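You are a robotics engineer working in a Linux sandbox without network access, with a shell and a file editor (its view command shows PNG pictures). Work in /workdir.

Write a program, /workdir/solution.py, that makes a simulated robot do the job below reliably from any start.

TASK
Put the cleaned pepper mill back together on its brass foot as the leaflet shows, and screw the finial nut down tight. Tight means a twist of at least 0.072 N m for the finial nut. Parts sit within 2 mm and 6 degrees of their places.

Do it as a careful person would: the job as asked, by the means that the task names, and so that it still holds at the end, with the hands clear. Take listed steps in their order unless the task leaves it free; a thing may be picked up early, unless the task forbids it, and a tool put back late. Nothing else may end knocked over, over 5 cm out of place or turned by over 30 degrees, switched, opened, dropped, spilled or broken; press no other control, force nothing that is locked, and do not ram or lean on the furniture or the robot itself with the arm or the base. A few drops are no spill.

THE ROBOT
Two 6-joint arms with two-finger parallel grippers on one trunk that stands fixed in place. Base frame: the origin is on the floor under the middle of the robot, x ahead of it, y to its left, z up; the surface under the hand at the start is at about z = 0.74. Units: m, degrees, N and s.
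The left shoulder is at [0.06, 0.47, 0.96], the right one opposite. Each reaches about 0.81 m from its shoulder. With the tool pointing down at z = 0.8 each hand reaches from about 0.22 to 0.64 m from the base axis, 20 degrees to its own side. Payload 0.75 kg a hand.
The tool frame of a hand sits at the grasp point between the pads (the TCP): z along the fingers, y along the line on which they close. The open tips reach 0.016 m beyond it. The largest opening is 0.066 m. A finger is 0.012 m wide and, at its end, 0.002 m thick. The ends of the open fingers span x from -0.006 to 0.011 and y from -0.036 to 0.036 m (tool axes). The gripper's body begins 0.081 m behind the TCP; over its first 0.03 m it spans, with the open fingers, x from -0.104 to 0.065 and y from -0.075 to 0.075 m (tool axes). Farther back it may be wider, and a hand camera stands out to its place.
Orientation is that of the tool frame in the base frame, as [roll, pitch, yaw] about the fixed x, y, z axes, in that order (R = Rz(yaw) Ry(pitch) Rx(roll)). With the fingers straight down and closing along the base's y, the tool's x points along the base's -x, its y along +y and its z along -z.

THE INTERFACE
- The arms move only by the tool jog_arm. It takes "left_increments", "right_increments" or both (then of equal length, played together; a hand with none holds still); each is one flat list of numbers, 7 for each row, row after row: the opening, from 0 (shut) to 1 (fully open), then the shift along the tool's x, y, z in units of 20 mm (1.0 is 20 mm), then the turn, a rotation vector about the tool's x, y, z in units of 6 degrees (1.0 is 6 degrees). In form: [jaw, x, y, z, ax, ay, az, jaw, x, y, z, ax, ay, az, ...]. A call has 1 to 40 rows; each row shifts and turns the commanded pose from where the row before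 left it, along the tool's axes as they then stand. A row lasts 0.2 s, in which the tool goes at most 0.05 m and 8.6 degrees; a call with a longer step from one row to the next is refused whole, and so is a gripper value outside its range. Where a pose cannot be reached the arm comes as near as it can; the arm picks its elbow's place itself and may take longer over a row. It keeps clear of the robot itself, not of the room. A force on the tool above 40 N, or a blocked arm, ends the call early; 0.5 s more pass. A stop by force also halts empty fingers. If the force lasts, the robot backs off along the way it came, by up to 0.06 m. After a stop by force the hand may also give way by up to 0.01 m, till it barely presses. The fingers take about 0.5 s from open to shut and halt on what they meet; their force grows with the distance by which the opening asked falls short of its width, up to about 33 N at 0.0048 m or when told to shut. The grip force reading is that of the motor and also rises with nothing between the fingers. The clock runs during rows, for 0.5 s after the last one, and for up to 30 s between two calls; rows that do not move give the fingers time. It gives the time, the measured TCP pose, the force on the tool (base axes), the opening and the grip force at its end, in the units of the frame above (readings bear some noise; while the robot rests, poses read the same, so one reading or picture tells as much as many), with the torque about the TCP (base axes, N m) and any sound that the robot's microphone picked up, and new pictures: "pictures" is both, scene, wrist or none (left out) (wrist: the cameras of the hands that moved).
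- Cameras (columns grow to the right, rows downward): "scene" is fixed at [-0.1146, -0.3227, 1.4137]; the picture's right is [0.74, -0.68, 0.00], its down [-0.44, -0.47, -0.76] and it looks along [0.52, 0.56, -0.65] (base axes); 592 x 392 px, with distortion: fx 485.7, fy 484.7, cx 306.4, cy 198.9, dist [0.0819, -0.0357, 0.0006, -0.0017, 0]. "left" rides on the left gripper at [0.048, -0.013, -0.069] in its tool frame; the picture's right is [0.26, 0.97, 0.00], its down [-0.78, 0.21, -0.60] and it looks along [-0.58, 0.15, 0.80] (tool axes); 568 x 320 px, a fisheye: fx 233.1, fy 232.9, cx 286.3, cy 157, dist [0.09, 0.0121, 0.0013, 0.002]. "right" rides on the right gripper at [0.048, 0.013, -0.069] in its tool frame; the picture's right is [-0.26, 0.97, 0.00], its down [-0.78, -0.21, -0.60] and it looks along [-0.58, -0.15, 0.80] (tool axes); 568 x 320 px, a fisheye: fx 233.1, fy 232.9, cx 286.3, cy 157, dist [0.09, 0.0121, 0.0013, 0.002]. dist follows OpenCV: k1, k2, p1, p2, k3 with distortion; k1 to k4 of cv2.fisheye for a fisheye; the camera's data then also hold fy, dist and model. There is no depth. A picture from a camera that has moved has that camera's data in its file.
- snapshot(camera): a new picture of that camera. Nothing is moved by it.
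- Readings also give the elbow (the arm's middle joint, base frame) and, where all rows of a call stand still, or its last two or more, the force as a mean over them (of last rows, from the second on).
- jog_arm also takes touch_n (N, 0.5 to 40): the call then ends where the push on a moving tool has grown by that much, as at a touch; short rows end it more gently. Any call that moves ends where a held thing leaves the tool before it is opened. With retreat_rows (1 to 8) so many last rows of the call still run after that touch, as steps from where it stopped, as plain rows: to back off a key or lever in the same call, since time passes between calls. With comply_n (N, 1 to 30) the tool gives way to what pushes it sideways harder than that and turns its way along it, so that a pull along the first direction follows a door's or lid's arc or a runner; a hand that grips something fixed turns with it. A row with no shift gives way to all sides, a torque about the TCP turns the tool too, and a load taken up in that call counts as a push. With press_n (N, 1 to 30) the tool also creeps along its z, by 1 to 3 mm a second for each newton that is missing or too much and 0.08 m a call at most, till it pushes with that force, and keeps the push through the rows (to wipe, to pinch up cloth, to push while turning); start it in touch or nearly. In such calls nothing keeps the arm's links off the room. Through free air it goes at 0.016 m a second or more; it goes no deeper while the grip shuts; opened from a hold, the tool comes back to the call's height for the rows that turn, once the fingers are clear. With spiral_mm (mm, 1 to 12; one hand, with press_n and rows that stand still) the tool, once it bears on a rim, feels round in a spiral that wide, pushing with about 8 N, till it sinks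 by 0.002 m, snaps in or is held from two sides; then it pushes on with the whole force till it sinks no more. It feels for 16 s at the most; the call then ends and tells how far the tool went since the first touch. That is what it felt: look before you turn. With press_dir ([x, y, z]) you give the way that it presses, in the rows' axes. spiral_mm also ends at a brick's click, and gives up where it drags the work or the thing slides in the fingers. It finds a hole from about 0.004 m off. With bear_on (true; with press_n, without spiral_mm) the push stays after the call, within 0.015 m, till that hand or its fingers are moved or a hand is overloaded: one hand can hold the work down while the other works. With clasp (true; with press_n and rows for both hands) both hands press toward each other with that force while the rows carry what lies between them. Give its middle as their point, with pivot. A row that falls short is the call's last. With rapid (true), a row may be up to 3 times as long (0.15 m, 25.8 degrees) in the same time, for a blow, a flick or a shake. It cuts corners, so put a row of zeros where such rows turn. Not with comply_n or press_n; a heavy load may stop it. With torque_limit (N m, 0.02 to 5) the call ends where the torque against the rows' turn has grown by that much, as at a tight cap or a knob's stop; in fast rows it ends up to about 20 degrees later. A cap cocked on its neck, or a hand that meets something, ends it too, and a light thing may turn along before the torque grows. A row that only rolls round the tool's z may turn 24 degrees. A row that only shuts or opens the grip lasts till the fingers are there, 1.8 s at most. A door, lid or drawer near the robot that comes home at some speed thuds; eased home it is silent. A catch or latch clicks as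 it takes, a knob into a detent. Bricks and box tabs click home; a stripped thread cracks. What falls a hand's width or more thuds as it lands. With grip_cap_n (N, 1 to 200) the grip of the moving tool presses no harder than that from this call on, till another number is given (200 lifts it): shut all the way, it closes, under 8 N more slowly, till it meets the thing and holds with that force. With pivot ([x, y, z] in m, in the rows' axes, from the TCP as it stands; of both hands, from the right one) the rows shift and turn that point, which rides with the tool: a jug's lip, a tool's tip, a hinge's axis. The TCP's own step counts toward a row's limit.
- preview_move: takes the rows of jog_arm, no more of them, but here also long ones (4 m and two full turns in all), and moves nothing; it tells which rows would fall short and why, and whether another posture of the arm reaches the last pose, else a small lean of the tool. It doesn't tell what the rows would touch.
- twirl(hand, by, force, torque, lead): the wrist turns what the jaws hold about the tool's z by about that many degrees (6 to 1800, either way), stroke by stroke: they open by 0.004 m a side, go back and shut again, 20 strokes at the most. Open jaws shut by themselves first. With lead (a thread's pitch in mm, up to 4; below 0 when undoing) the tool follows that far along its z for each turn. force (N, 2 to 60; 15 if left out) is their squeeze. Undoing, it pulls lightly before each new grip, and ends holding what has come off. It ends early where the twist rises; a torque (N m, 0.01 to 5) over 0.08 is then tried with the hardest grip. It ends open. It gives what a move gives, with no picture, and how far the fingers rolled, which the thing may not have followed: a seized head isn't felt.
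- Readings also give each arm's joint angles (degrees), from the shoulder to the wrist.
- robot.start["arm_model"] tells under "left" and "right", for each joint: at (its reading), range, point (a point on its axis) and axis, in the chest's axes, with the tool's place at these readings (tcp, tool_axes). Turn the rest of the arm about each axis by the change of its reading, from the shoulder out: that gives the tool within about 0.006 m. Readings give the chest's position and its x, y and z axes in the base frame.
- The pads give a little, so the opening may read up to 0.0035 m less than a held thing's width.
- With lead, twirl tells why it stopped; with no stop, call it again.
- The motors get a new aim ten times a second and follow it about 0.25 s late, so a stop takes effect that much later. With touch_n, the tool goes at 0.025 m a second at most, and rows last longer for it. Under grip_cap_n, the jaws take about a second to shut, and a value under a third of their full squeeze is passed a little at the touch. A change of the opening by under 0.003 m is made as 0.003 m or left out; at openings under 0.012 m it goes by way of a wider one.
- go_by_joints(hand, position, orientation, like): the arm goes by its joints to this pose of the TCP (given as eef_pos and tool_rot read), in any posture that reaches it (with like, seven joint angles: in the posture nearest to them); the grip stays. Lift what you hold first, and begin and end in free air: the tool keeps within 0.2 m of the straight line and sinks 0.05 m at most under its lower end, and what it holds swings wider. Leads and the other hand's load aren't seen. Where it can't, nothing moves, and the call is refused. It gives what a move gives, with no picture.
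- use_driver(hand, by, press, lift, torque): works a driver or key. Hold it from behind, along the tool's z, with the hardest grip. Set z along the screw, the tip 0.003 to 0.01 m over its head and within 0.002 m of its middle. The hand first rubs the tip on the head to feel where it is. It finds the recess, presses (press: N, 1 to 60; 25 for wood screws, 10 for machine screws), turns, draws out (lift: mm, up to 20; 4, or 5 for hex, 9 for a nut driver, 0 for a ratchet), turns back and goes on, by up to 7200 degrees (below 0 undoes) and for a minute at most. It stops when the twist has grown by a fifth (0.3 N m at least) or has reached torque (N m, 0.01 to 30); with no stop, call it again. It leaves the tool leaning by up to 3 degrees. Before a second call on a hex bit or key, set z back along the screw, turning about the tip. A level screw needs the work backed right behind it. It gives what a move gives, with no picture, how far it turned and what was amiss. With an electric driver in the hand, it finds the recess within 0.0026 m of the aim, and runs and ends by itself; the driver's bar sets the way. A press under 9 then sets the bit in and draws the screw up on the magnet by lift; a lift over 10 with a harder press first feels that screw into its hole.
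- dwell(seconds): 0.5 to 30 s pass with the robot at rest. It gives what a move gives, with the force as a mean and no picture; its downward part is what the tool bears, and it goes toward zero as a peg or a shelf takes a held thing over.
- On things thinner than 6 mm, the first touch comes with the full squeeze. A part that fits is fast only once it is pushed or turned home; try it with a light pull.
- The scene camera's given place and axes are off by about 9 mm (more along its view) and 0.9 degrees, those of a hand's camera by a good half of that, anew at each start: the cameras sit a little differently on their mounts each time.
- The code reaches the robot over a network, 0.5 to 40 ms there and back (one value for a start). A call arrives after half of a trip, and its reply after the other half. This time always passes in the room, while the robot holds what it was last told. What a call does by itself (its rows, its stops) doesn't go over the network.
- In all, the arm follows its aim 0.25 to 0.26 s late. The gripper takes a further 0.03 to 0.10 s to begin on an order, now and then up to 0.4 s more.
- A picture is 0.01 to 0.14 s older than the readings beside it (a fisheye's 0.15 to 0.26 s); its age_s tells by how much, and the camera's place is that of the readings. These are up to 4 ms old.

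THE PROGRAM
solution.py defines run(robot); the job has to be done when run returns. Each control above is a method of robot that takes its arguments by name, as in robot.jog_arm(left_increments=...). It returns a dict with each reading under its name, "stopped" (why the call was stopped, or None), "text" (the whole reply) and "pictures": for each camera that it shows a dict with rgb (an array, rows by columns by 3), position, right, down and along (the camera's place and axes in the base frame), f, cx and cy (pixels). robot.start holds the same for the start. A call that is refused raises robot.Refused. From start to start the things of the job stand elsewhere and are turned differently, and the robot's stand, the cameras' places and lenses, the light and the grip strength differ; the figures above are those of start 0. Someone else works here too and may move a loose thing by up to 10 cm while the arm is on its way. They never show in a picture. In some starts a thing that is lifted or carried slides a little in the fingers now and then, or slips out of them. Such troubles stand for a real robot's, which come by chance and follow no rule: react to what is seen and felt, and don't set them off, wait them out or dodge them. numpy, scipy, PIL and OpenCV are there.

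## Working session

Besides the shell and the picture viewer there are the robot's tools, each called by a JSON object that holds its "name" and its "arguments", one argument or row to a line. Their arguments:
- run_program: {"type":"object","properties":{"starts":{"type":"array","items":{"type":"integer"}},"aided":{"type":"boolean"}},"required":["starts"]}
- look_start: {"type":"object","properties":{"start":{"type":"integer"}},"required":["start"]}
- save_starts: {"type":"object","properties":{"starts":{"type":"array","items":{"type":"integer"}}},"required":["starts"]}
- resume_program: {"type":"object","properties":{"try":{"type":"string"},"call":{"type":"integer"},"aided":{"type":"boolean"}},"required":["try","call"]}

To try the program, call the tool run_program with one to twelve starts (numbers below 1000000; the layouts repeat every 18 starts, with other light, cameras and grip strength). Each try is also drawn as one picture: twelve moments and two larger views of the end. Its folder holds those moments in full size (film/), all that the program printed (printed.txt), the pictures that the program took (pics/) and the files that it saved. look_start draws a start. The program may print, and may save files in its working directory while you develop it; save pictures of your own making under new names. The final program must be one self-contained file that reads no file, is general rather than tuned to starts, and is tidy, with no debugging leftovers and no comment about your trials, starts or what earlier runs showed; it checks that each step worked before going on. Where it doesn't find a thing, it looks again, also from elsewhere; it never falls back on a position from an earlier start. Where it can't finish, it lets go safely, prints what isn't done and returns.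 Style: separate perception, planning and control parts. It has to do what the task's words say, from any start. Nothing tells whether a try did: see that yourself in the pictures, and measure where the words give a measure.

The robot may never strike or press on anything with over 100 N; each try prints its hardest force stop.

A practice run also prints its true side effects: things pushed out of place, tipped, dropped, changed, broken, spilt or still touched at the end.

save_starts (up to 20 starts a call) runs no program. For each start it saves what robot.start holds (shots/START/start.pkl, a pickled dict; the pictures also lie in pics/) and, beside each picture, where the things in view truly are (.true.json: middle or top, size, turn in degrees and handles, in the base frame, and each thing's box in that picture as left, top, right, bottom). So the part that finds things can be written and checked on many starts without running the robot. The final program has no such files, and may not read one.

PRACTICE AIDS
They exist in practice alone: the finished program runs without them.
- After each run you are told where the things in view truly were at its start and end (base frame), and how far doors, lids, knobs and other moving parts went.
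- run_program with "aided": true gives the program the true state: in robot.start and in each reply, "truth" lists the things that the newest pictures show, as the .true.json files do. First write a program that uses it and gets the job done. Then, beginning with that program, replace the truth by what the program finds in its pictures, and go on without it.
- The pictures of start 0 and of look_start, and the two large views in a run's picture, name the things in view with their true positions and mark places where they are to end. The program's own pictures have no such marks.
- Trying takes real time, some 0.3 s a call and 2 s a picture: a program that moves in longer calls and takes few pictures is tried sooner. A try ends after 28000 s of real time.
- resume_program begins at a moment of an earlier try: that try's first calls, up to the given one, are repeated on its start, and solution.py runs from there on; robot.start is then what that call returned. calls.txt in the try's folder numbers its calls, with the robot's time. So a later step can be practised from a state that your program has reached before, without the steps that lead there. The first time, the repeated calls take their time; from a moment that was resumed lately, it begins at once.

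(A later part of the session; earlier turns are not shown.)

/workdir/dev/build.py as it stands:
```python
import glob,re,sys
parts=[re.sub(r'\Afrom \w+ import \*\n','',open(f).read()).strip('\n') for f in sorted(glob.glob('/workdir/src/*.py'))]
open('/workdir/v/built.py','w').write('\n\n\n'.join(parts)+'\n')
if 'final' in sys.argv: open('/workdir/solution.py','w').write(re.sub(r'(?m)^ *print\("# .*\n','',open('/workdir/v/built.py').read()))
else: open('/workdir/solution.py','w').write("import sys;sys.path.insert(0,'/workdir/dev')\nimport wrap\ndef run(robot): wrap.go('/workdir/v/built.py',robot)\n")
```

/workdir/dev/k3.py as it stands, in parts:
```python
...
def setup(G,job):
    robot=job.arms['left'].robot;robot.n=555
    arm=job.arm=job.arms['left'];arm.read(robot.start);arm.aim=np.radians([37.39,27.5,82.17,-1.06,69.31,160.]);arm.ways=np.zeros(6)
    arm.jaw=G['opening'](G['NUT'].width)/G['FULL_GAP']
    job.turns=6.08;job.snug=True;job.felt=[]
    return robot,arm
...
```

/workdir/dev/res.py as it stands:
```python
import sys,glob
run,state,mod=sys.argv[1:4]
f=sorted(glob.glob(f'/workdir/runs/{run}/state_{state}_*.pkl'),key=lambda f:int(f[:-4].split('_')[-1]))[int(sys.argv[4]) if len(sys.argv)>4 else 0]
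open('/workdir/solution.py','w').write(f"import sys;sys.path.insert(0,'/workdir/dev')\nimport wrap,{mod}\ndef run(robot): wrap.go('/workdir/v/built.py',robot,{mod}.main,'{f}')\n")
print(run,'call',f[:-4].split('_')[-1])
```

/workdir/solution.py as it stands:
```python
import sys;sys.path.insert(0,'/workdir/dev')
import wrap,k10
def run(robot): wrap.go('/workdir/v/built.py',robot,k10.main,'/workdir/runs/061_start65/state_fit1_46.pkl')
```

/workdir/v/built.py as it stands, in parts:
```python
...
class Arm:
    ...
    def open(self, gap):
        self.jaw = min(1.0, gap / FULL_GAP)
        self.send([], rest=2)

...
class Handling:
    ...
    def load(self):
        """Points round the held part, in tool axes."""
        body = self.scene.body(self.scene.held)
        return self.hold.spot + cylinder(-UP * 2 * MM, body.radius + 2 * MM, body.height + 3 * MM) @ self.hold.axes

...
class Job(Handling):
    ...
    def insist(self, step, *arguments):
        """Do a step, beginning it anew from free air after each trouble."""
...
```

```bash
cd /workdir && cat src/h_arm.py src/g_planning.py
```

```text
from g_planning import *
# =====================================================================
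# Control: one arm
# =====================================================================

ROLL = np.eye(6)[5]


class Arm:
    """Moves one arm in the calibrated frame, leading its soft joints by their sag and friction."""

    STIFFNESS = 220.0       # of shoulder and elbow, N m per radian

    def __init__(self, robot, hand):
        self.robot, self.hand = robot, hand
        self.read(robot.start)
        camera, (point, axes) = robot.start["pictures"][hand], forward(hand, self.q)
        self.model = ArmModel(hand, axes.T @ (camera["position"] - point),
                              axes.T @ np.column_stack([camera[name] for name in ("right", "down", "along")]))
        self.jaw = 1.0
        self.aim = self.q + self.lag(self.q)[0]
        self.ways = np.zeros(6)     # the direction in which each joint last moved

    # ----- readings

    def call(self, control, **arguments):
        try:
            return getattr(self.robot, control)(**arguments)
        except self.robot.Refused as refusal:
            raise Trouble("the robot has refused a call: %s" % refusal) from None

    def read(self, reply):
        self.reply = reply
        axes = Rotation.from_euler("xyz", reply[self.hand + "_tool_rot"], degrees=True).as_matrix()
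        q = inverse(self.hand, np.array(reply[self.hand + "_eef_pos"]), axes)
        self.q = self.q if q is None else q
        self.gap = reply[self.hand + "_finger_gap"]

    @property
    def pose(self):
        return self.model.tool(self.q)

    def place_of(self, spot, q=None):
        point, axes = self.model.tool(self.q if q is None else q)
        return point + axes @ spot

    def picture(self):
        return Picture(self.call("snapshot", camera=self.hand)["pictures"][self.hand], self.model, self.q, self.gap)

    # ----- commands

    @staticmethod
    def lag(q):
        """By how much the command leads a resting joint: the middle and half the width of its dead band."""
        forearm = FOREARM * math.sin(q[1] + q[2]) + 0.08 * math.sin(q[1] + q[2] + q[4])
        levers = np.array([0, 1.3 * (rot_y(q[1]) @ UPPER_ARM)[0] + forearm, forearm, 0, 0, 0])
        return -2.1 * DEG * levers, (np.array([0.26, 0.05, 0.13, 0.15, 0.15, 0.3]) + 1.35 * np.abs(levers)) * DEG

    def sync(self):
        """In free air, set the robot's command to the aim kept here, from which it slowly drifts."""
        point, axes = forward(self.hand, self.aim)
        angles = Rotation.from_matrix(axes).as_euler("xyz", degrees=True)
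        self.read(self.call("go_by_joints", hand=self.hand, position=point.tolist(), orientation=angles.tolist(),
                            like=[float(angle) for angle in self.reply[self.hand + "_joint angles"]]))

    def rows(self, start, end):
        """Rows of jog_arm that take the command from one set of joint angles to another."""
        (point, axes), (next_point, next_axes) = forward(self.hand, start), forward(self.hand, end)
        shift, turn = axes.T @ (next_point - point) / 0.02, rotation_vector(axes.T @ next_axes) / (6 * DEG)
        if norm(shift) > 2.4 or norm(turn) > (3.9 if np.array_equal(start[:5], end[:5]) else 1.4):
            return self.rows(start, (start + end) / 2) + self.rows((start + end) / 2, end)
        return [[self.jaw, *shift, *turn]]

    def send(self, aims, rest=1, **options):
        """Run the command through these joint angles and rest for some rows; raises Trouble at a stop."""
        aims = [self.aim, *aims]
        rows = [row for pair in itertools.pairwise(aims) for row in self.rows(*pair)] + [[self.jaw] + [0] * 6] * rest
        self.aim = aims[-1]
        for first in range(0, len(rows), 40):
            flat = [float(value) for row in rows[first:first + 40] for value in row]
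            self.read(self.call("jog_arm", **{self.hand + "_increments": flat}, pictures="none", **options))
            if self.reply["stopped"] or "out of reach" in self.reply["text"]:
                self.aim, self.ways = self.q + self.lag(self.q)[0], np.zeros(6)
                raise Trouble("the %s arm stopped: %s" % (self.hand, self.reply["stopped"] or "out of reach"))

    def follow(self, path, rest=1, steady=False):
        """Move the joints along a path; those that it leaves where they are keep their command.

        steady: a joint that goes on as it last went keeps the lead that it has now, which is finer in free air
        """
        sag, friction = self.lag(self.q)
        surplus = steady * np.clip(self.aim - self.q - sag - self.ways * friction, -0.5 * DEG, 0.5 * DEG)
        aims, aim, last = [], self.aim, self.q
        for q in path:
            sag, friction = self.lag(q)
            moves = np.abs(q - last) > 0.05 * DEG
            ways = np.where(moves, np.sign(q - last), self.ways)
            surplus, self.ways = surplus * (ways == self.ways), ways
            aim, last = np.where(moves, q + sag + ways * friction + surplus, aim), np.where(moves, q, last)
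            aims.append(aim)
        self.send(aims, rest)

    def relax(self):
        """Stop pushing."""
        self.ways = np.zeros(6)
        self.send([self.q + self.lag(self.q)[0]])

    def push(self, force):
        """Press straight down on what the tool rests on."""
        sag, friction = self.lag(self.q)
        tool = forward(self.hand, self.q)[0]
        elbow = (rot_y(self.q[1]) @ UPPER_ARM)[0]
        reach = self.model.polar(tool)[1]
        levers = np.array([0, reach, reach - elbow, 0, 0, 0])
        lead = sag + np.array([0, 1, 1, 0, 0, 0]) * friction + levers * force / self.STIFFNESS
        self.send(np.linspace(self.aim, self.q + lead, 5)[1:])

    def roll(self, angle, step=14 * DEG, spot=None, **options):
        """Roll the wrist to this angle while the arm keeps its push; tells whether a torque limit has stopped it.

        spot: a spot of the tool, off its axis, that is to stay where it is
        """
        turn = angle - self.aim[5]
        self.ways[5] = np.sign(turn)
        path = np.linspace(self.q, self.q + turn * ROLL, math.ceil(abs(turn) / step) + 1)[1:]
        if spot is not None:
            path = [self.steered(q, self.place_of(spot), spot) for q in path]
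        try:
            self.send([self.aim + (q - self.q) for q in path], **options)
        except Trouble:
            if "torque" not in str(self.reply["stopped"]):
                raise
            return True
        return False

    def grip(self, force):
        self.jaw = 0.0
        self.send([], rest=4, grip_cap_n=force)

    def open(self, gap):
        self.jaw = min(1.0, gap / FULL_GAP)
        self.send([], rest=2)

    # ----- moves

    def joint_path(self, poses, step):
        """Joint angles along straight lines through the poses, in even steps."""
        poses = [self.pose, *poses]
        turns = [rotation_vector(a.T @ b) for (_, a), (_, b) in itertools.pairwise(poses)]
        lengths = [max(norm(b[0] - a[0]) / step, norm(turn) / (6.5 * DEG), 1e-9)
                   for a, b, turn in zip(poses, poses[1:], turns)]
        ends = np.cumsum(lengths)
        path = []
        for reached in np.linspace(0, ends[-1], math.ceil(ends[-1]) + 1)[1:]:
            leg = min(np.searchsorted(ends, reached), len(ends) - 1)
            share = 1 - (ends[leg] - reached) / lengths[leg]
            (point, axes), (next_point, _) = poses[leg:leg + 2]
            pose = point + (next_point - point) * share, axes @ rotation(turns[leg] * share)
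            path.append(self.model.joints(*pose, margin=-DEG))
        if any(q is None for q in path):
            raise Trouble("a move leaves the %s arm's reach" % self.hand)
        return path

    def move(self, poses, step=0.03, rest=1):
        self.follow(self.joint_path(poses, step), rest)

    def line(self, point, axes=None, step=0.015, rest=1):
        self.move([(point, self.pose[1] if axes is None else axes)], step, rest)

    def steered(self, q, target, spot):
        """Joint angles like q whose wrist brings a spot of the tool over the target and keeps the tool's heading."""
        place, axes = self.place_of(spot, q), self.model.tool(q)[1]
        slopes = []
        for nudge in 1e-4 * np.eye(6)[3:]:
            point, turned = self.model.tool(q + nudge)
            slopes.append([*(point + turned @ spot - place)[:2], rotation_vector(turned @ axes.T)[2]])
        return q + np.r_[0, 0, 0, np.linalg.solve(np.transpose(slopes) / 1e-4, [*(target - place)[:2], 0])]

    def trim(self, target, spot, tolerance, tries=4):
        """Bring a spot of the tool over the target by the wrist, whose steps are the finest."""
        for _ in range(tries):
            if norm((target - self.place_of(spot))[:2]) < tolerance:
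                break
            self.follow([self.steered(self.q, target, spot)], steady=True)

    def sink(self, target, spot, steady=False):
        """Move a spot of the tool down to the target, steering by the wrist; gives the height that it lacks."""
        point, axes = self.pose
        path = self.joint_path([(point + UP * (target - self.place_of(spot))[2], axes)], 4 * MM)
        self.follow([self.steered(q, target, spot) for q in path], steady=steady)
        return (self.place_of(spot) - target)[2]

    def wiggle(self, target, spot, radius, twists):
        """Shake a spot of the tool round the target and roll through the twists, while the arm keeps its push."""
        shakes = [radius * np.array([math.cos(2.4 * i), math.sin(2.4 * i), 0]) for i in range(len(twists) - 1)] + [0]
        self.follow([self.steered(self.q + ROLL * twist, target + shake, spot) for twist, shake in zip(twists, shakes)])
from f_scene import *
# =====================================================================
# Planning: how to stand at a part, which way to go, where to build
# =====================================================================

TRAVEL_HEIGHT = 0.96
LOWEST_ON_SHAFT = 0.802         # with the tool any lower, the shaft would meet the gripper's body
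TRUNK = 0.178                   # x of the robot's front, which overhangs the table
TRUNK_LEVELS = 0.772, 0.804, 0.836
PAD_MIDDLE = 4 * MM             # tool x
PLAY = 18 * MM                  # by which the fingers open wider than a part
TILTS = (0, 10, -10, 20, -20, 30, -30, 40)      # degrees by which a hand may lean to reach a part
PARKING = {"left": np.array([0.33, 0.50, 1.04]), "right": np.array([0.33, -0.47, 1.04])}

# Boxes round the gripper's rail, motor, wrist and camera: low and high corners in tool axes (mm).
GRIPPER_BOXES = np.array([[(-24, -80, -105), (24, 80, -76)], [(-118, -24, -142), (-60, 24, -92)],
                          [(-60, -28, -200), (28, 28, -100)], [(24, -28, -100), (65, 28, -55)]]) * MM


@dataclass
class Stance:
    """How a hand stands to take a part or to let it go."""

    hand: str
    point: np.ndarray
    axes: np.ndarray
    spot: np.ndarray        # middle of the part's underside, in tool axes
    gap: float              # of the open fingers
    room: float = 0.0       # least distance between the gripper and other things
    merit: float = 0.0


def opening(width, play=PLAY):
    return min(FULL_GAP, max(width, 0.014) + play)


@functools.lru_cache
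def gripper_boxes(gap):
    boxes = list(GRIPPER_BOXES)
    for front, back in itertools.pairwise(np.array([16, 8, -2, -14, -28, -44, -76]) * MM):
        taper = min(1, (FINGER_END - back) / 0.06)
        low = (-2 * MM - 0.026 * taper, gap / 2, back)
        high = (0.01 + 0.018 * taper, gap / 2 + 3 * MM + 0.027 * taper, front)
        boxes += [(low, high), np.sort(np.array([low, high]) * [1, -1, 1], axis=0)]
    return np.array(boxes)


def room(obstacles, boxes, poses):
    """Least distance, up to 0.05 m, between points and boxes that ride on the tool through the poses."""
    least = 0.05
    for point, axes in poses:
        local = (obstacles - point) @ axes
        local = local[((local > boxes[:, 0].min(0) - least) & (local < boxes[:, 1].max(0) + least)).all(1), None]
        least = np.maximum(boxes[:, 0] - local, local - boxes[:, 1]).max(2).min(initial=least)
    return least


def headroom(point, axes):
    """How far the gripper's body is above the table."""
    return point[2] + (GRIPPER_BOXES * axes[2]).min(1).sum(1).min() - TABLE


def retreat(point, axes):
    """The direction in which a tool leaves a pose: up, or back along its fingers if they point in under the trunk."""
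    x, _, z = point + axes[:, 2] * FINGER_END
    return -axes[:, 2] if x < TRUNK + 0.02 and z < TRUNK_LEVELS[0] and axes[0, 2] < -0.5 else UP


def upright_tilt(fallen, axes):
    """The tilt at which a tool holds a part upright that it has taken, with these axes, as it lay."""
    x, _, z = axes.T @ fallen.axes[:, 2]
    return wrap(math.atan2(-x, -z), math.pi if fallen.part.two_sided else 2 * math.pi)


class Planner:
    def __init__(self, scene, models):
        self.scene, self.models = scene, models
        self.failures = []      # stances that have been tried and not carried through

    # ----- obstacles and reach

    def obstacles(self, without=None, mill=None, built=None, trunk=TRUNK):
        """Points on all that a gripper must keep clear of; the mill may be thought of elsewhere or further built."""
        scene = self.scene
        front, middle = scene.leaflet
        z, y = grid(np.arange(0, scene.LEAFLET_HEIGHT + 0.01, 0.01),
                    np.linspace(-0.5, 0.5, 43) * (scene.LEAFLET_WIDTH + 0.02)).T
        points = [np.c_[front + scene.LEAFLET_LEAN * z, middle + y, TABLE + z],
                  grid([trunk], np.arange(-0.5, 0.6, 0.012), TRUNK_LEVELS),
                  grid(trunk - np.array([0.03, 0.06, 0.09]), np.arange(-0.5, 0.6, 0.03), TRUNK_LEVELS[-1:])]
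        points += [cylinder(at_height(SHOULDER[hand], 0.83), 0.055, 0.17) for hand in HANDS]
        for part, mark in scene.marks.items():
            if part is not without and part not in PARTS[1:built or 0]:
                points += scene.solids(part, mill if part is FOOT and mill is not None else mark.place, built=built)
        return np.concatenate(points)

    def above(self, hand, point, axes):
        """Where the tool gets to the travelling height: straight above the point or, at a stretch, further in."""
        model = self.models[hand]
        bearing, distance = model.polar(point)
        for inward in np.arange(0, 0.2, 0.01):
            top = model.from_polar(bearing, distance - inward, max(point[2], TRAVEL_HEIGHT))
            if model.joints(top, axes, 2 * DEG) is not None:
                return top
        return None

    def way_up(self, hand, point, axes, clear=0.05):
        """Corners of the way back by `clear` and on to the travelling height; None if it is out of reach."""
        corners = [point, point + retreat(point, axes) * clear]
        if any(self.models[hand].joints(corner, axes, 3 * DEG) is None for corner in corners):
            return None
        top = self.above(hand, corners[1], axes)
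< truncated lines 309-316 >
...AFT_TOP + 0.07 - point[2], 0.05, 0.02, 0):
            corner = point + UP * max(clear, 0)
            top = self.above(hand, corner, axes)
            if top is not None and (clear == 0 or self.models[hand].joints(corner, axes) is not None):
                return [corner, top]
        raise Trouble("the %s arm finds no way up" % hand)

    def builds(self, hand, place):
        """Whether a hand can put parts on a mill at this place."""
        model = self.models[hand]
        axes = tool_axes(model.polar(place)[0])
        return model.polar(place)[1] > 0.28 and model.joints(at_height(place, TRAVEL_HEIGHT), axes, 5 * DEG) is not None

    def builders(self):
        return [hand for hand in HANDS if FOOT in self.scene.marks and self.builds(hand, self.scene.place(FOOT))]

    # ----- stances

    def stance(self, hand, place, choices, obstacles):
        """The best of some (axes, spot, gap) for standing at a place; None if none is in reach."""
        model, best = self.models[hand], None
        bearing, distance = model.polar(place)
        apart = np.hypot(*(obstacles - place)[:, :2].T)
        for axes, spot, gap in choices:
            way, (yaw, tilt) = self.way_up(hand, place - axes @ spot, axes), yaw_and_tilt(axes)
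            if way is None or abs(wrap(yaw - bearing)) > 167 * DEG:
                continue
            points = [*np.linspace(way[0], way[1], 3), *np.linspace(way[1], way[2], 5)[1:]]
            near = obstacles[apart < 0.22 + 0.1 * abs(tilt)]
            free = room(near, gripper_boxes(gap), [(point, axes) for point in points])
            if abs(tilt) > 31 * DEG:
                forearm = model.forearm(model.joints(way[0], axes))
                free = min(free, headroom(way[0], axes), cdist(forearm, obstacles).min() - 0.04,
                           forearm[0, 0] - TRUNK - 0.04)
            failed = sum(norm(s.point - way[0]) < 0.02 and norm(s.axes - axes) < 0.4 for s in self.failures)
            merit = (min(free, 0.008) + 0.3 * min(free, 0.02) - 1.2 * MM * abs(wrap(yaw - bearing)) - 0.008 * abs(tilt)
                     - 0.03 * max(0, distance - 0.5) - 0.004 * failed)
            if best is None or merit > best.merit:
                best = Stance(hand, way[0], axes, spot, gap, free, merit)
        return best

    def yaws(self, hand, place):
        return self.models[hand].polar(place)[0] + np.arange(-165, 166, 15) * DEG

    def grasp(self, part, place, hands, tilts=(0,), obstacles=None, play=PLAY):
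        """The best stance for taking a part from a place; None if there is no safe one."""
        obstacles = self.obstacles(without=part) if obstacles is None else obstacles
        body, stances = self.scene.body(part), []
        for hand, tilt in itertools.product(hands, np.array(tilts) * DEG):
            across = 1 * MM if part is NUT and not tilt else PAD_MIDDLE + 6 * MM * math.sin(tilt)
            end = np.array([across, 0, FINGER_END])
            past = 5 * MM * max(0, tilt / DEG - 30) / 20        # or the part would spring out of the fingers' corners
            spot = end - tool_axes(0, tilt).T @ [past, 0, body.lowest_grip + 1 * MM * abs(math.sin(tilt))]
            spans = [(axes, body.span(axes[:, 1])) for axes in (tool_axes(yaw, tilt) for yaw in self.yaws(hand, place))]
            choices = [(axes, spot, opening(span, play)) for axes, span in spans if span < FULL_GAP - 6 * MM]
            stances.append(self.stance(hand, place, choices, obstacles))
        return max((s for s in stances if s and s.room > play / 6), key=lambda s: s.merit, default=None)

    def any_grasp(self, part, built=None):
        """A stance that gets a part out of an awkward place, or None; the last resort reaches in under the trunk."""
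        for trunk, tilts, play in (TRUNK, TILTS, PLAY), (TRUNK, TILTS, PLAY / 2), (TRUNK - 0.02, [50], PLAY):
            obstacles = self.obstacles(without=part, built=built, trunk=trunk)
            stance = self.grasp(part, self.scene.place(part), HANDS, tilts, obstacles, play)
            if stance:
                return stance
        return None

    def hindrance(self, part):
        """The loose part that is most in the way of taking a part, and a stance for taking it away."""
        scene, wanted = self.scene, self.any_grasp(part, built=len(PARTS))
        solids = {other: scene.solids(other, scene.place(other))[0] for other in scene.marks.keys() - {part, FOOT}}
        if wanted and solids:
            boxes, poses = gripper_boxes(wanted.gap), [(wanted.point, wanted.axes)]
            other = min(solids, key=lambda other: room(solids[other], boxes, poses))
            stance = self.any_grasp(other)
            if stance:
                return other, stance
        raise Trouble("no hand can get at the %s" % part.name)

    def fallen_grasp(self, fallen):
        """A stance for taking a fallen part across its waist, leaning so that it can then be turned up; or None."""
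        place, obstacles, stances = self.scene.place(fallen.part), self.obstacles(without=fallen.part), []
        for hand, tilt in itertools.product(HANDS, np.array([-45, -35, -25, -12, 0, 12, 25, 35, 45]) * DEG):
            below = fallen.grip[2] - 1.5 * MM - 5 * MM * abs(math.sin(tilt))
            depth = np.clip(below / math.cos(tilt), 2 * MM, 10 * MM)
            for yaw in self.yaws(hand, place)[::2] if fallen.inverted else fallen.heading + np.array([0, math.pi]):
                axes = tool_axes(yaw, tilt)
                spot = np.array([PAD_MIDDLE, 0, FINGER_END - depth]) - axes.T @ fallen.grip
                stance = self.stance(hand, place, [(axes, spot, opening(fallen.width))], obstacles)
                if stance and stance.room > 3 * MM:
                    stance.merit -= 0.05 * abs(upright_tilt(fallen, axes) - 10 * DEG)
                    stances.append(stance)
        return max(stances, key=lambda stance: stance.merit, default=None)

    def righting(self, fallen, held):
        """A stance that lets a fallen part go as near to upright as the hand can turn it, and as low as it can."""
        part, upright, waist = fallen.part, upright_tilt(fallen, held.axes), held.spot + held.axes.T @ fallen.grip
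        options = []
        for tilt in {np.clip(upright, -limit, limit) for limit in np.arange(30, 91, 5) * DEG}:
            axes, level = tool_axes(0, tilt), Fallen(part, abs(upright - tilt), 0).grip[2]
            drop = max(0, 0.012 - headroom(UP * (TABLE + level) - axes @ waist, axes))
            options.append((abs(upright - tilt) / DEG + 0.5 * drop / MM, tilt, waist - axes.T @ UP * (level + drop)))
        obstacles = self.obstacles(without=part)
        for _, tilt, spot in sorted(options, key=lambda option: option[0]):
            for place in self.roomy_places(part, [held.hand], held.point, 0.1)[:25]:
                choices = [(tool_axes(yaw, tilt), spot, held.gap) for yaw in self.yaws(held.hand, place)]
                stance = self.stance(held.hand, place, choices, obstacles)
                if stance and stance.room > 0.01:
                    return stance
        raise Trouble("there is no room to stand the %s up" % part.name)

    def setting(self, part, place, held):
        """The best stance for setting a part down as it is held; None if there is no safe one."""
        tilt = yaw_and_tilt(held.axes)[1]
        choices = [(tool_axes(yaw, tilt), held.spot, held.gap) for yaw in self.yaws(held.hand, place)]
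        best = self.stance(held.hand, place, choices, self.obstacles(without=part))
        return best if best and best.room > 5 * MM else None

    def threading(self, hand, part, spot, turns=range(-105, 106, 15)):
        """The tool's pose for a look at the mill past a held part, turned to leave room for putting the part on."""
        place, boxes = self.scene.place(FOOT), gripper_boxes(opening(part.width))
        obstacles, bearing = self.obstacles(without=FOOT), self.models[hand].polar(place)[0]
        lowest = at_height(place, max(LOWEST_ON_SHAFT, TABLE + part.seat + spot[2]))
        twists = np.linspace(-60, 60, 7) * DEG if part.keyed else [0]

        def merit(pose):
            return min(0.02, room(obstacles, boxes, [(lowest, rot_z(twist) @ pose[1]) for twist in twists]))

        for aside in np.array([1, 0.5, 0]) * part.radius:
            poses = [(place + UP * (SHAFT_TOP + 0.022) - axes @ (spot + [aside, 0, 0]), axes)
                     for axes in (tool_axes(bearing + turn * DEG) for turn in sorted(turns, key=abs))]
            poses = [pose for pose in poses if self.way_up(hand, *pose, clear=0)]
            if poses:
                return max(poses, key=merit)
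        raise Trouble("the mill is out of the %s arm's reach" % hand)

    def views(self, hand, place, aside, height):
        """Poses, so far aside of a place and above it, from which a hand's camera sees it from different sides."""
        bearing, obstacles, poses = self.models[hand].polar(place)[0], self.obstacles(), []
        for turn in (0, 110, -110, 55, -55, 160, -160):
            choice = tool_axes(bearing + turn * DEG), np.array([-aside, 0, height]), FULL_GAP
            stance = self.stance(hand, place, [choice], obstacles)
            if stance and stance.room > 0.012:
                poses.append((stance.point, stance.axes))
        return poses

    # ----- places

    def lookouts(self, near):
        """Places spread over the mat, the nearest first."""
        places = grid(*[np.arange(low + 0.06, high, 0.1) for low, high in WORK_AREA.T], [TABLE])
        return sorted((place for place in places if self.scene.margin(place) > 0), key=lambda place: norm(place - near))

    def open_places(self, part, spacing=0.02):
        """Places on the mat where a part could stand, and how far each is from the nearest other thing."""
        scene = self.scene
        places = grid(*[np.arange(low, high, spacing) for low, high in WORK_AREA.T], [TABLE])
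        places = places[[scene.margin(place) > part.radius + 0.02 for place in places]]
        apart = [np.linalg.norm(places - mark.place, axis=1) - other.radius - part.radius - 0.03 * (other is FOOT)
                 for other, mark in scene.marks.items() if other is not part]
        return places, np.min(apart, axis=0, initial=1)

    def foot_move(self):
        """A stance for taking the foot and the place to build at; None if the foot's own place serves best."""
        scene, here = self.scene, self.scene.place(FOOT)
        takers = {part: {hand for hand in HANDS
                         if self.grasp(part, mark.place, [hand], obstacles=self.obstacles(part, here + UP))}
                  for part, mark in scene.marks.items() if part is not FOOT}

        def cost(place):
            hands = {hand for hand in HANDS if self.builds(hand, place)}
            beside_leaflet = abs(place[1] - scene.leaflet[1]) > scene.LEAFLET_WIDTH / 2 + 0.14
            if not hands or place[0] < 0.24 or place[0] > scene.leaflet[0] - 0.06 and not beside_leaflet:
                return math.inf
            crowding = sum(max(0, 0.085 + part.radius - norm(scene.place(part) - place)) for part in takers) / 0.03
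            stretch = sum(max(0, self.models[hand].polar(place)[1] - 0.48) for hand in hands) / 0.3
            return sum(not hands & able for able in takers.values()) + crowding + stretch + 2.5 * (place is not here)

        places, apart = self.open_places(FOOT, 0.01)
        stances = [self.grasp(FOOT, here, [hand], TILTS) for hand in HANDS]
        stances = sorted(filter(None, stances), key=lambda stance: -stance.merit)
        for site in sorted([here, *places[apart > 0.02]], key=cost):
            if cost(site) == math.inf:
                break
            if site is here:
                return None
            for stance in stances:
                setting = self.builds(stance.hand, site) and self.setting(FOOT, site, stance)
                if setting and setting.room > 0.012:
                    return stance, site
        raise Trouble("there is no place to build at")

    def roomy_places(self, part, hands, near, enough):
        """Open places for a part, first those with `enough` room that lie well within the reach of one of the hands."""
        places, apart = self.open_places(part)

        def merit(index):
            distance = min(self.models[hand].polar(places[index])[1] for hand in hands)
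            return (min(apart[index], self.scene.margin(places[index]), enough)
                    - 0.3 * max(0, distance - 0.48, 0.3 - distance) - 0.02 * norm(places[index] - near))

        return places[sorted(np.flatnonzero(apart > 0.015), key=merit, reverse=True)]

    def handover(self, part, held, aside=False):
        """A stance that sets a held part down where a building hand can take it well; aside: far from the others."""
        builders, enough = self.builders() or HANDS, 0.1 if aside or not self.scene.stands(part) else 0.04
        for place in self.roomy_places(part, builders, held.point, enough):
            setting = self.models[held.hand].polar(place)[1] < 0.56 and self.setting(part, place, held)
            again = setting and self.grasp(part, place, builders)
            if again and again.room > 6 * MM:
                return setting
        raise Trouble("there is no room for the %s" % part.name)

    # ----- ways

    def route(self, hand, start, start_axes, goal, axes, load=None):
        """Poses that lead up to the travelling height, round the shoulder and down to the goal.

        load: corners of a box round what is carried, in tool axes
        """
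        model, boxes = self.models[hand], gripper_boxes(FULL_GAP)
        if load is not None:
            boxes = np.concatenate([boxes, [load]])
        tops = self.above(hand, start, start_axes), self.above(hand, goal, axes)
        if tops[0] is None or tops[1] is None:
            raise Trouble("a place is out of the %s arm's reach" % hand)
        ends = []
        for top, (yaw, tilt) in zip(tops, map(yaw_and_tilt, (start_axes, axes))):
            bearing, distance = model.polar(top)
            ends.append(np.array([bearing, distance, top[2], wrap(yaw - bearing), tilt]))
        obstacles, ways = self.obstacles(), []
        for tilted, limit in [(1, 1.0), (1, 0.45), (1, 0.35), (0, 0.42)]:
            corners = [ends[0], *[np.minimum(end, [9, limit, 9, 9, 9]) * [1, 1, 1, 1, tilted] for end in ends], ends[1]]
            steps = np.concatenate([np.linspace(a, b, 10) for a, b in itertools.pairwise(corners)])
            poses = [(model.from_polar(*step[:3]), tool_axes(step[0] + step[3], step[4])) for step in steps]
            path = [model.joints(*pose) for pose in poses]
            if all(q is not None for q in path) and np.abs(np.diff(path, axis=0)).max() < 90 * DEG:
                ways.append((min(0.02, room(obstacles, boxes, poses)), tilted, limit, poses))
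        if not ways:
            raise Trouble("no way is open to the %s arm" % hand)
        return max(ways)[-1] + [(goal, axes)]
```

```bash
cd /workdir && cat dev/wrap.py && ls runs/061_start66/*.pkl | head -30 && cat > dev/k12.py <<'E'
import k3
def main(G,job):
    robot,arm=k3.setup(G,job)
    job.insist(job.tighten)
    job.insist(job.park)
    print('done',job.felt)
E
python dev/build.py; python dev/res.py 061_start66 tighten11 k12; cat solution.py
```

```text
"""development wrapper: logs calls, pictures and truth around the real program"""
import sys,pickle,traceback,glob,os,json;sys.path[:0]=['/workdir/dev']
import numpy as np
np.set_printoptions(precision=1,suppress=True,linewidth=200)
SKIP={'run','call','go','insist','_send','_picture','g','<lambda>','<module>','follow','move','send','picture','main','<listcomp>','resume','f'}
class Counted:
    def __init__(s,r,n=0): s.r=r;s.n=n;s.start=r.start;s.Refused=r.Refused
    def __getattr__(s,k):
        def f(**a): s.n+=1;return getattr(s.r,k)(**a)
        return f
def dump(G,job,robot,name):
    class P(pickle.Pickler):
        def persistent_id(s,o):
            if isinstance(o,G['Part']): return o.name
            if o is robot: return 'robot'
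    P(open('state_%s_%d.pkl'%(name.replace(' ',''),robot.n),'wb')).dump(job)
def load(G,robot,path):
    class U(pickle.Unpickler):
        def persistent_load(s,i): return robot if i=='robot' else [p for p in G['PARTS'] if p.name==i][0]
    return U(open(path,'rb')).load()
cur={}
def install(G,robot):
    LOG=[];Arm=G['Arm'];Job=G['Job'];cur['log']=LOG
    def where():
        return '/'.join(f.name for f in traceback.extract_stack()[:-2] if f.filename=='prog.py' and f.name not in SKIP)
    send=Arm.send;picture=Arm.picture;init=Job.__init__
    def _init(s,*a): init(s,*a);cur['job']=s
    def _send(s,*a,**k):
        try: return send(s,*a,**k)
        finally:
            j=cur['job'];r=s.reply
            LOG.append(dict(k='move',w=where(),h=s.hand,t=r['time'],n=robot.n,aim=s.aim,q=s.q,gap=s.gap,pose=s.pose,f=r[s.hand+'_ft_force'],mf=r.get(s.hand+'_mean force'),tq=r[s.hand+'_ft_torque'],built=j.scene.built,held=j.scene.held and j.scene.held.name,spot=j.hold and j.hold.spot))
            x=[l[:110] for l in r['text'].split('\n') if not l.startswith(('time','left_','right_','chest','left joints','right joints','stops so far'))]
            if x: print('  ! %.0f'%r['time'],where(),x)
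    def _picture(s):
        got={}
        class R:
            def snapshot(_,**k): got.update(robot.snapshot(**k));return got
        s.robot=R()
        try: p=picture(s)
        finally: s.robot=robot
        j=cur['job'];d=dict(got['pictures'][s.hand]);d['rgb']=G['cv2'].imencode('.png',d['rgb'])[1]
        tr={t['name']:t for t in got.get('truth',[])}
        LOG.append(dict(k='pic',w=where(),h=s.hand,t=s.reply['time'],n=robot.n,q=s.q,gap=s.gap,data=d,truth=tr,model=(s.model.mount_at,s.model.mount_axes,s.model.errors),built=j.scene.built,held=j.scene.held and j.scene.held.name,spot=j.hold and j.hold.spot,marks={p.name:m.place for p,m in j.scene.marks.items()},fallen={p.name:(f.tilt,f.heading) for p,f in j.scene.fallen.items()},note=cur.get('note')))
        return p
    Arm.send=_send;Arm.picture=_picture;Job.__init__=_init
    side=open('trace.txt','w')
    def now(): return max(A.reply['time'] for A in cur['job'].arms.values())
    def _print(*a):
        t=' '.join(map(str,a));print('%.0f'%now(),t,file=side,flush=True)
        if not t.startswith(('turns','#')): print('%.0f'%now(),t,flush=True)
    G['print']=_print
    def trace(name,save=False):
        f=getattr(Job,name)
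        def g(s,*a,**k):
            d=[x.name if hasattr(x,'name') else '%s yaw %.0f tilt %.0f room %.0f at %s'%(x.hand,*np.degrees(G['yaw_and_tilt'](x.axes)),x.room*1e3,np.round(x.point[:2]*100)) for x in a if hasattr(x,'name') or hasattr(x,'room')]
            if save: dump(G,s,robot,name+str(s.scene.built))
            else: _print('#',name,*d)
            return f(s,*a,**k)
        setattr(Job,name,g)
    for n in ('take','set_down','align','take_off','examine'):
        if hasattr(Job,n): trace(n)
    for n in ('fit','tighten','recover','place_foot'):
        if hasattr(Job,n): trace(n,True)
    return LOG
def go(path,robot,main=None,state=None):
    import types;m=types.ModuleType('prog');sys.modules['prog']=m;G=m.__dict__
    src=open(path).read();open('prog.py','w').write(src)
    robot=Counted(robot,int(state[:-4].split('_')[-1]) if state else 0)
    exec(compile(src,'prog.py','exec'),G);LOG=install(G,robot)
    try:
        if state: cur['job']=load(G,robot,state);main(G,cur['job'])
        elif main: main(G,robot)
        else: G['run'](robot)
    except Exception as e: print('ENDED',repr(e),[(f.name,f.lineno) for f in traceback.extract_tb(e.__traceback__)[-4:]])
    finally:
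        pickle.dump(LOG,open('log.pkl','wb'));print('calls',robot.n)
runs/061_start66/log.pkl
runs/061_start66/state_fit10_443.pkl
runs/061_start66/state_fit1_46.pkl
runs/061_start66/state_fit2_87.pkl
runs/061_start66/state_fit3_150.pkl
runs/061_start66/state_fit4_185.pkl
runs/061_start66/state_fit5_219.pkl
runs/061_start66/state_fit6_259.pkl
runs/061_start66/state_fit7_302.pkl
runs/061_start66/state_fit8_370.pkl
runs/061_start66/state_fit9_409.pkl
runs/061_start66/state_place_foot1_46.pkl
runs/061_start66/state_tighten11_476.pkl
061_start66 call 476
import sys;sys.path.insert(0,'/workdir/dev')
import wrap,k12
def run(robot): wrap.go('/workdir/v/built.py',robot,k12.main,'/workdir/runs/061_start66/state_tighten11_476.pkl')
```

{"name": "resume_program", "arguments": {
  "try": "061_start66",
  "call": 555,
  "aided": true
}}

```text
start 66: the program ran to its end; ended at 965 s after 105 calls; force stops 0; side effects: none; picture: runs/068_start66/film.png
truly, at the start (base frame, m): mill foot middle [0.438, 0.183, 0.807], turned 86.0 degrees; cone burr middle [0.263, 0.445, 0.749], turned -163.0 degrees; ring burr middle [0.312, -0.102, 0.747], turned 120.0 degrees; spring middle [0.465, 0.268, 0.748], turned -137.0 degrees; shaft guide middle [0.444, 0.106, 0.744], turned 112.0 degrees; tall barrel middle [0.373, 0.453, 0.764], turned 114.0 degrees; brass band middle [0.27, 0.03, 0.746], turned -20.0 degrees; short barrel middle [0.475, -0.107, 0.754], turned 150.0 degrees; drive plate middle [0.349, 0.298, 0.746], turned -10.0 degrees; mill head middle [0.313, 0.222, 0.756], turned 98.0 degrees; finial nut middle [0.348, -0.029, 0.75], turned 134.0 degrees; pepper mill leaflet middle [0.606, 0.198, 0.873], turned -91.0 degrees; blue napkin middle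 [0.35, -0.411, 0.759], its own corners [[0.266, -0.414, 0.75], [0.344, -0.519, 0.742], [0.392, -0.312, 0.76], [0.319, -0.293, 0.743]], 21% lying open
truly, at the end (base frame, m): mill foot middle [0.433, 0.182, 0.807], turned 64.0 degrees; tall barrel middle [0.434, 0.182, 0.776], turned 44.0 degrees; brass band middle [0.434, 0.182, 0.8], turned -64.0 degrees; short barrel middle [0.435, 0.183, 0.815], turned 139.0 degrees; mill head middle [0.433, 0.182, 0.847], turned 100.0 degrees; finial nut middle [0.433, 0.182, 0.873], turned 178.0 degrees; blue napkin middle [0.35, -0.411, 0.759], its own corners [[0.266, -0.414, 0.75], [0.344, -0.519, 0.742], [0.392, -0.312, 0.76], [0.319, -0.293, 0.743]], 21% lying open; folded orange t-shirt middle [0.312, 0.815, 0.771], turned -89.0 degrees; folded orange t-shirt middle [0.315, 0.819, 0.75], turned -91.0 degrees
  ! 822 tighten/draw_tight/twist/roll ['stopped in row 14 (left hand): the torque grew by the amount asked; the commanded pose is now the measured one']
  ! 848 tighten/draw_tight/twist/roll ['stopped in row 4 (left hand): the torque grew by the amount asked; the commanded pose is now the measured one']
  ! 878 tighten/draw_tight/twist/roll ['stopped in row 3 (left hand): the torque grew by the amount asked; the commanded pose is now the measured one']
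  ! 906 tighten/draw_tight/twist/roll ['stopped in row 3 (left hand): the torque grew by the amount asked; the commanded pose is now the measured one']
  ! 939 tighten/draw_tight/twist/roll ['stopped in row 3 (left hand): the torque grew by the amount asked; the commanded pose is now the measured one']
done [True, True, True, True, True]
calls 660
```

```bash
cd /workdir; cat runs/068_start66/trace.txt; cat dev/h2.py; python dev/h2.py runs/068_start66 2>&1 | tail -60
```

```text
822 # pull [True] 20.768117314112995 20.299999999999997
848 # pull [True, True] 39.11959623868024 20.299999999999997
878 # pull [True, True, True] 41.87495190862417 20.299999999999997
906 # pull [True, True, True, True] 40.7243969536913 20.5
939 # pull [True, True, True, True, True] 40.952942211117815 20.299999999999997
960 # rise finial nut -0.7 0.72
import sys,pickle,numpy as np
sys.path.insert(0,'/workdir/dev')
for run in sys.argv[1:]:
    L=pickle.load(open('/workdir/runs/%s/log.pkl'%run,'rb'));print(run);last=None;ev=[]
    for e in L:
        if e['built']<10: continue
        if e['k']=='pic':
            tr=e['truth']
            if 'finial nut' in tr and 'mill foot' in tr:
                n,f=tr['finial nut'],tr['mill foot'];rel=n['yaw']-f['yaw']
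                if ev: print('  %.0f'%e['t'],' '.join(ev),'-> drel',None if last is None else (last-rel+20)%360-20,'z %.1f'%(n['centre'][2]*1e3),'foot',f['yaw'],f['centre'][:2])
                last=rel;ev=[]
        elif e['w'].endswith('roll') and ('stroke' in e['w'] or 'draw' in e['w']):
            ev.append('%s q%.0f'%(e['w'].split('/')[-2],np.degrees(e['q'][5])))
Traceback (most recent call last):
  File "/workdir/dev/h2.py", line 4, in <module>
    L=pickle.load(open('/workdir/runs/%s/log.pkl'%run,'rb'));print(run);last=None;ev=[]
                  ~~~~^^^^^^^^^^^^^^^^^^^^^^^^^^^^^^^^^^^^^
FileNotFoundError: [Errno 2] No such file or directory: '/workdir/runs/runs/068_start66/log.pkl'
```

```bash
cd /workdir && python dev/h2.py 068_start66; python - <<'E'
import pickle,numpy as np
L=pickle.load(open('/workdir/runs/068_start66/log.pkl','rb'))
for e in L:
    if e['k']=='move' and 'draw' in e['w'] and e['w'].endswith(('roll','push')): print('%.0f'%e['t'],e['w'].split('/')[-1],'q5 %.1f aim %.1f'%(np.degrees(e['q'][5]),np.degrees(e['aim'][5])),'gap %.1f'%(e['gap']*1e3),e['tq'],e['f'])
E
```

```text
068_start66
  834 twist q137 twist q118 -> drel 28.0 z 873.0 foot 87.0 [0.436, 0.183]
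  863 twist q155 twist q118 -> drel 29.0 z 873.0 foot 84.0 [0.436, 0.183]
  893 twist q158 twist q118 -> drel 22.0 z 873.0 foot 76.0 [0.435, 0.183]
  922 twist q157 twist q118 -> drel 6.0 z 873.0 foot 71.0 [0.435, 0.182]
  960 twist q157 twist q117 -> drel 5.0 z 873.0 foot 64.0 [0.433, 0.182]
812 push q5 160.8 aim 160.9 gap 26.0 [-0.01, 0.15, 0.01] [5.4, -2.9, 10.9]
815 push q5 160.8 aim 160.9 gap 20.8 [-0.25, -0.18, -0.03] [-3.2, 2.9, 17.2]
822 roll q5 136.6 aim 136.6 gap 20.3 [0.02, 0.01, -0.26] [2.2, -0.7, 1.5]
823 push q5 136.8 aim 136.6 gap 20.3 [0.0, 0.25, -0.09] [1.5, -1.1, 23.6]
827 roll q5 117.5 aim 116.0 gap 20.3 [-0.44, 0.04, 0.37] [-4.5, 2.7, 19.4]
843 push q5 161.1 aim 161.1 gap 26.0 [0.0, 0.12, 0.0] [3.2, -2.2, 8.6]
846 push q5 161.1 aim 161.1 gap 20.3 [-0.17, -0.16, -0.02] [1.1, -0.5, 20.2]
848 roll q5 155.2 aim 155.2 gap 20.3 [0.09, -0.02, -0.14] [0.8, -0.3, 1.3]
850 push q5 155.3 aim 155.2 gap 20.3 [-0.11, 0.0, -0.15] [0.6, -0.7, 22.5]
856 roll q5 117.7 aim 116.3 gap 20.5 [-0.06, 0.42, 0.35] [3.5, -3.6, 22.9]
873 push q5 161.2 aim 161.2 gap 25.7 [0.02, 0.08, -0.02] [3.0, -2.9, 8.5]
876 push q5 161.2 aim 161.3 gap 20.3 [-0.22, -0.16, -0.01] [-2.8, 2.1, 18.3]
878 roll q5 158.1 aim 158.1 gap 20.3 [0.1, -0.03, -0.17] [1.4, -1.0, 1.6]
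879 push q5 158.3 aim 158.1 gap 20.3 [-0.02, 0.02, -0.09] [1.2, -0.1, 21.8]
886 roll q5 117.6 aim 116.5 gap 20.8 [0.02, 0.33, 0.32] [5.6, -5.5, 23.4]
902 push q5 160.9 aim 160.9 gap 26.0 [0.1, 0.09, -0.03] [4.0, -3.6, 10.2]
905 push q5 160.8 aim 160.9 gap 20.5 [-0.19, -0.16, 0.03] [-2.4, 1.7, 17.5]
906 roll q5 156.6 aim 156.6 gap 20.5 [0.01, -0.13, -0.12] [0.8, 0.4, 0.7]
908 push q5 156.7 aim 156.6 gap 20.5 [0.0, 0.1, -0.09] [1.4, -0.1, 23.3]
915 roll q5 117.7 aim 116.1 gap 20.3 [-0.04, 0.46, 0.34] [2.6, -2.8, 23.2]
935 push q5 161.2 aim 161.3 gap 26.0 [0.06, 0.17, 0.01] [4.3, -3.5, 10.3]
938 push q5 161.3 aim 161.3 gap 20.3 [0.01, 0.07, 0.02] [4.9, -3.8, 20.6]
939 roll q5 157.2 aim 157.2 gap 20.3 [0.03, 0.06, -0.08] [2.3, -2.3, 1.8]
941 push q5 157.5 aim 157.2 gap 20.3 [0.01, 0.12, 0.07] [1.8, -1.4, 21.3]
948 roll q5 117.3 aim 116.5 gap 20.8 [-0.13, 0.11, 0.18] [-4.3, 0.0, 19.5]
```

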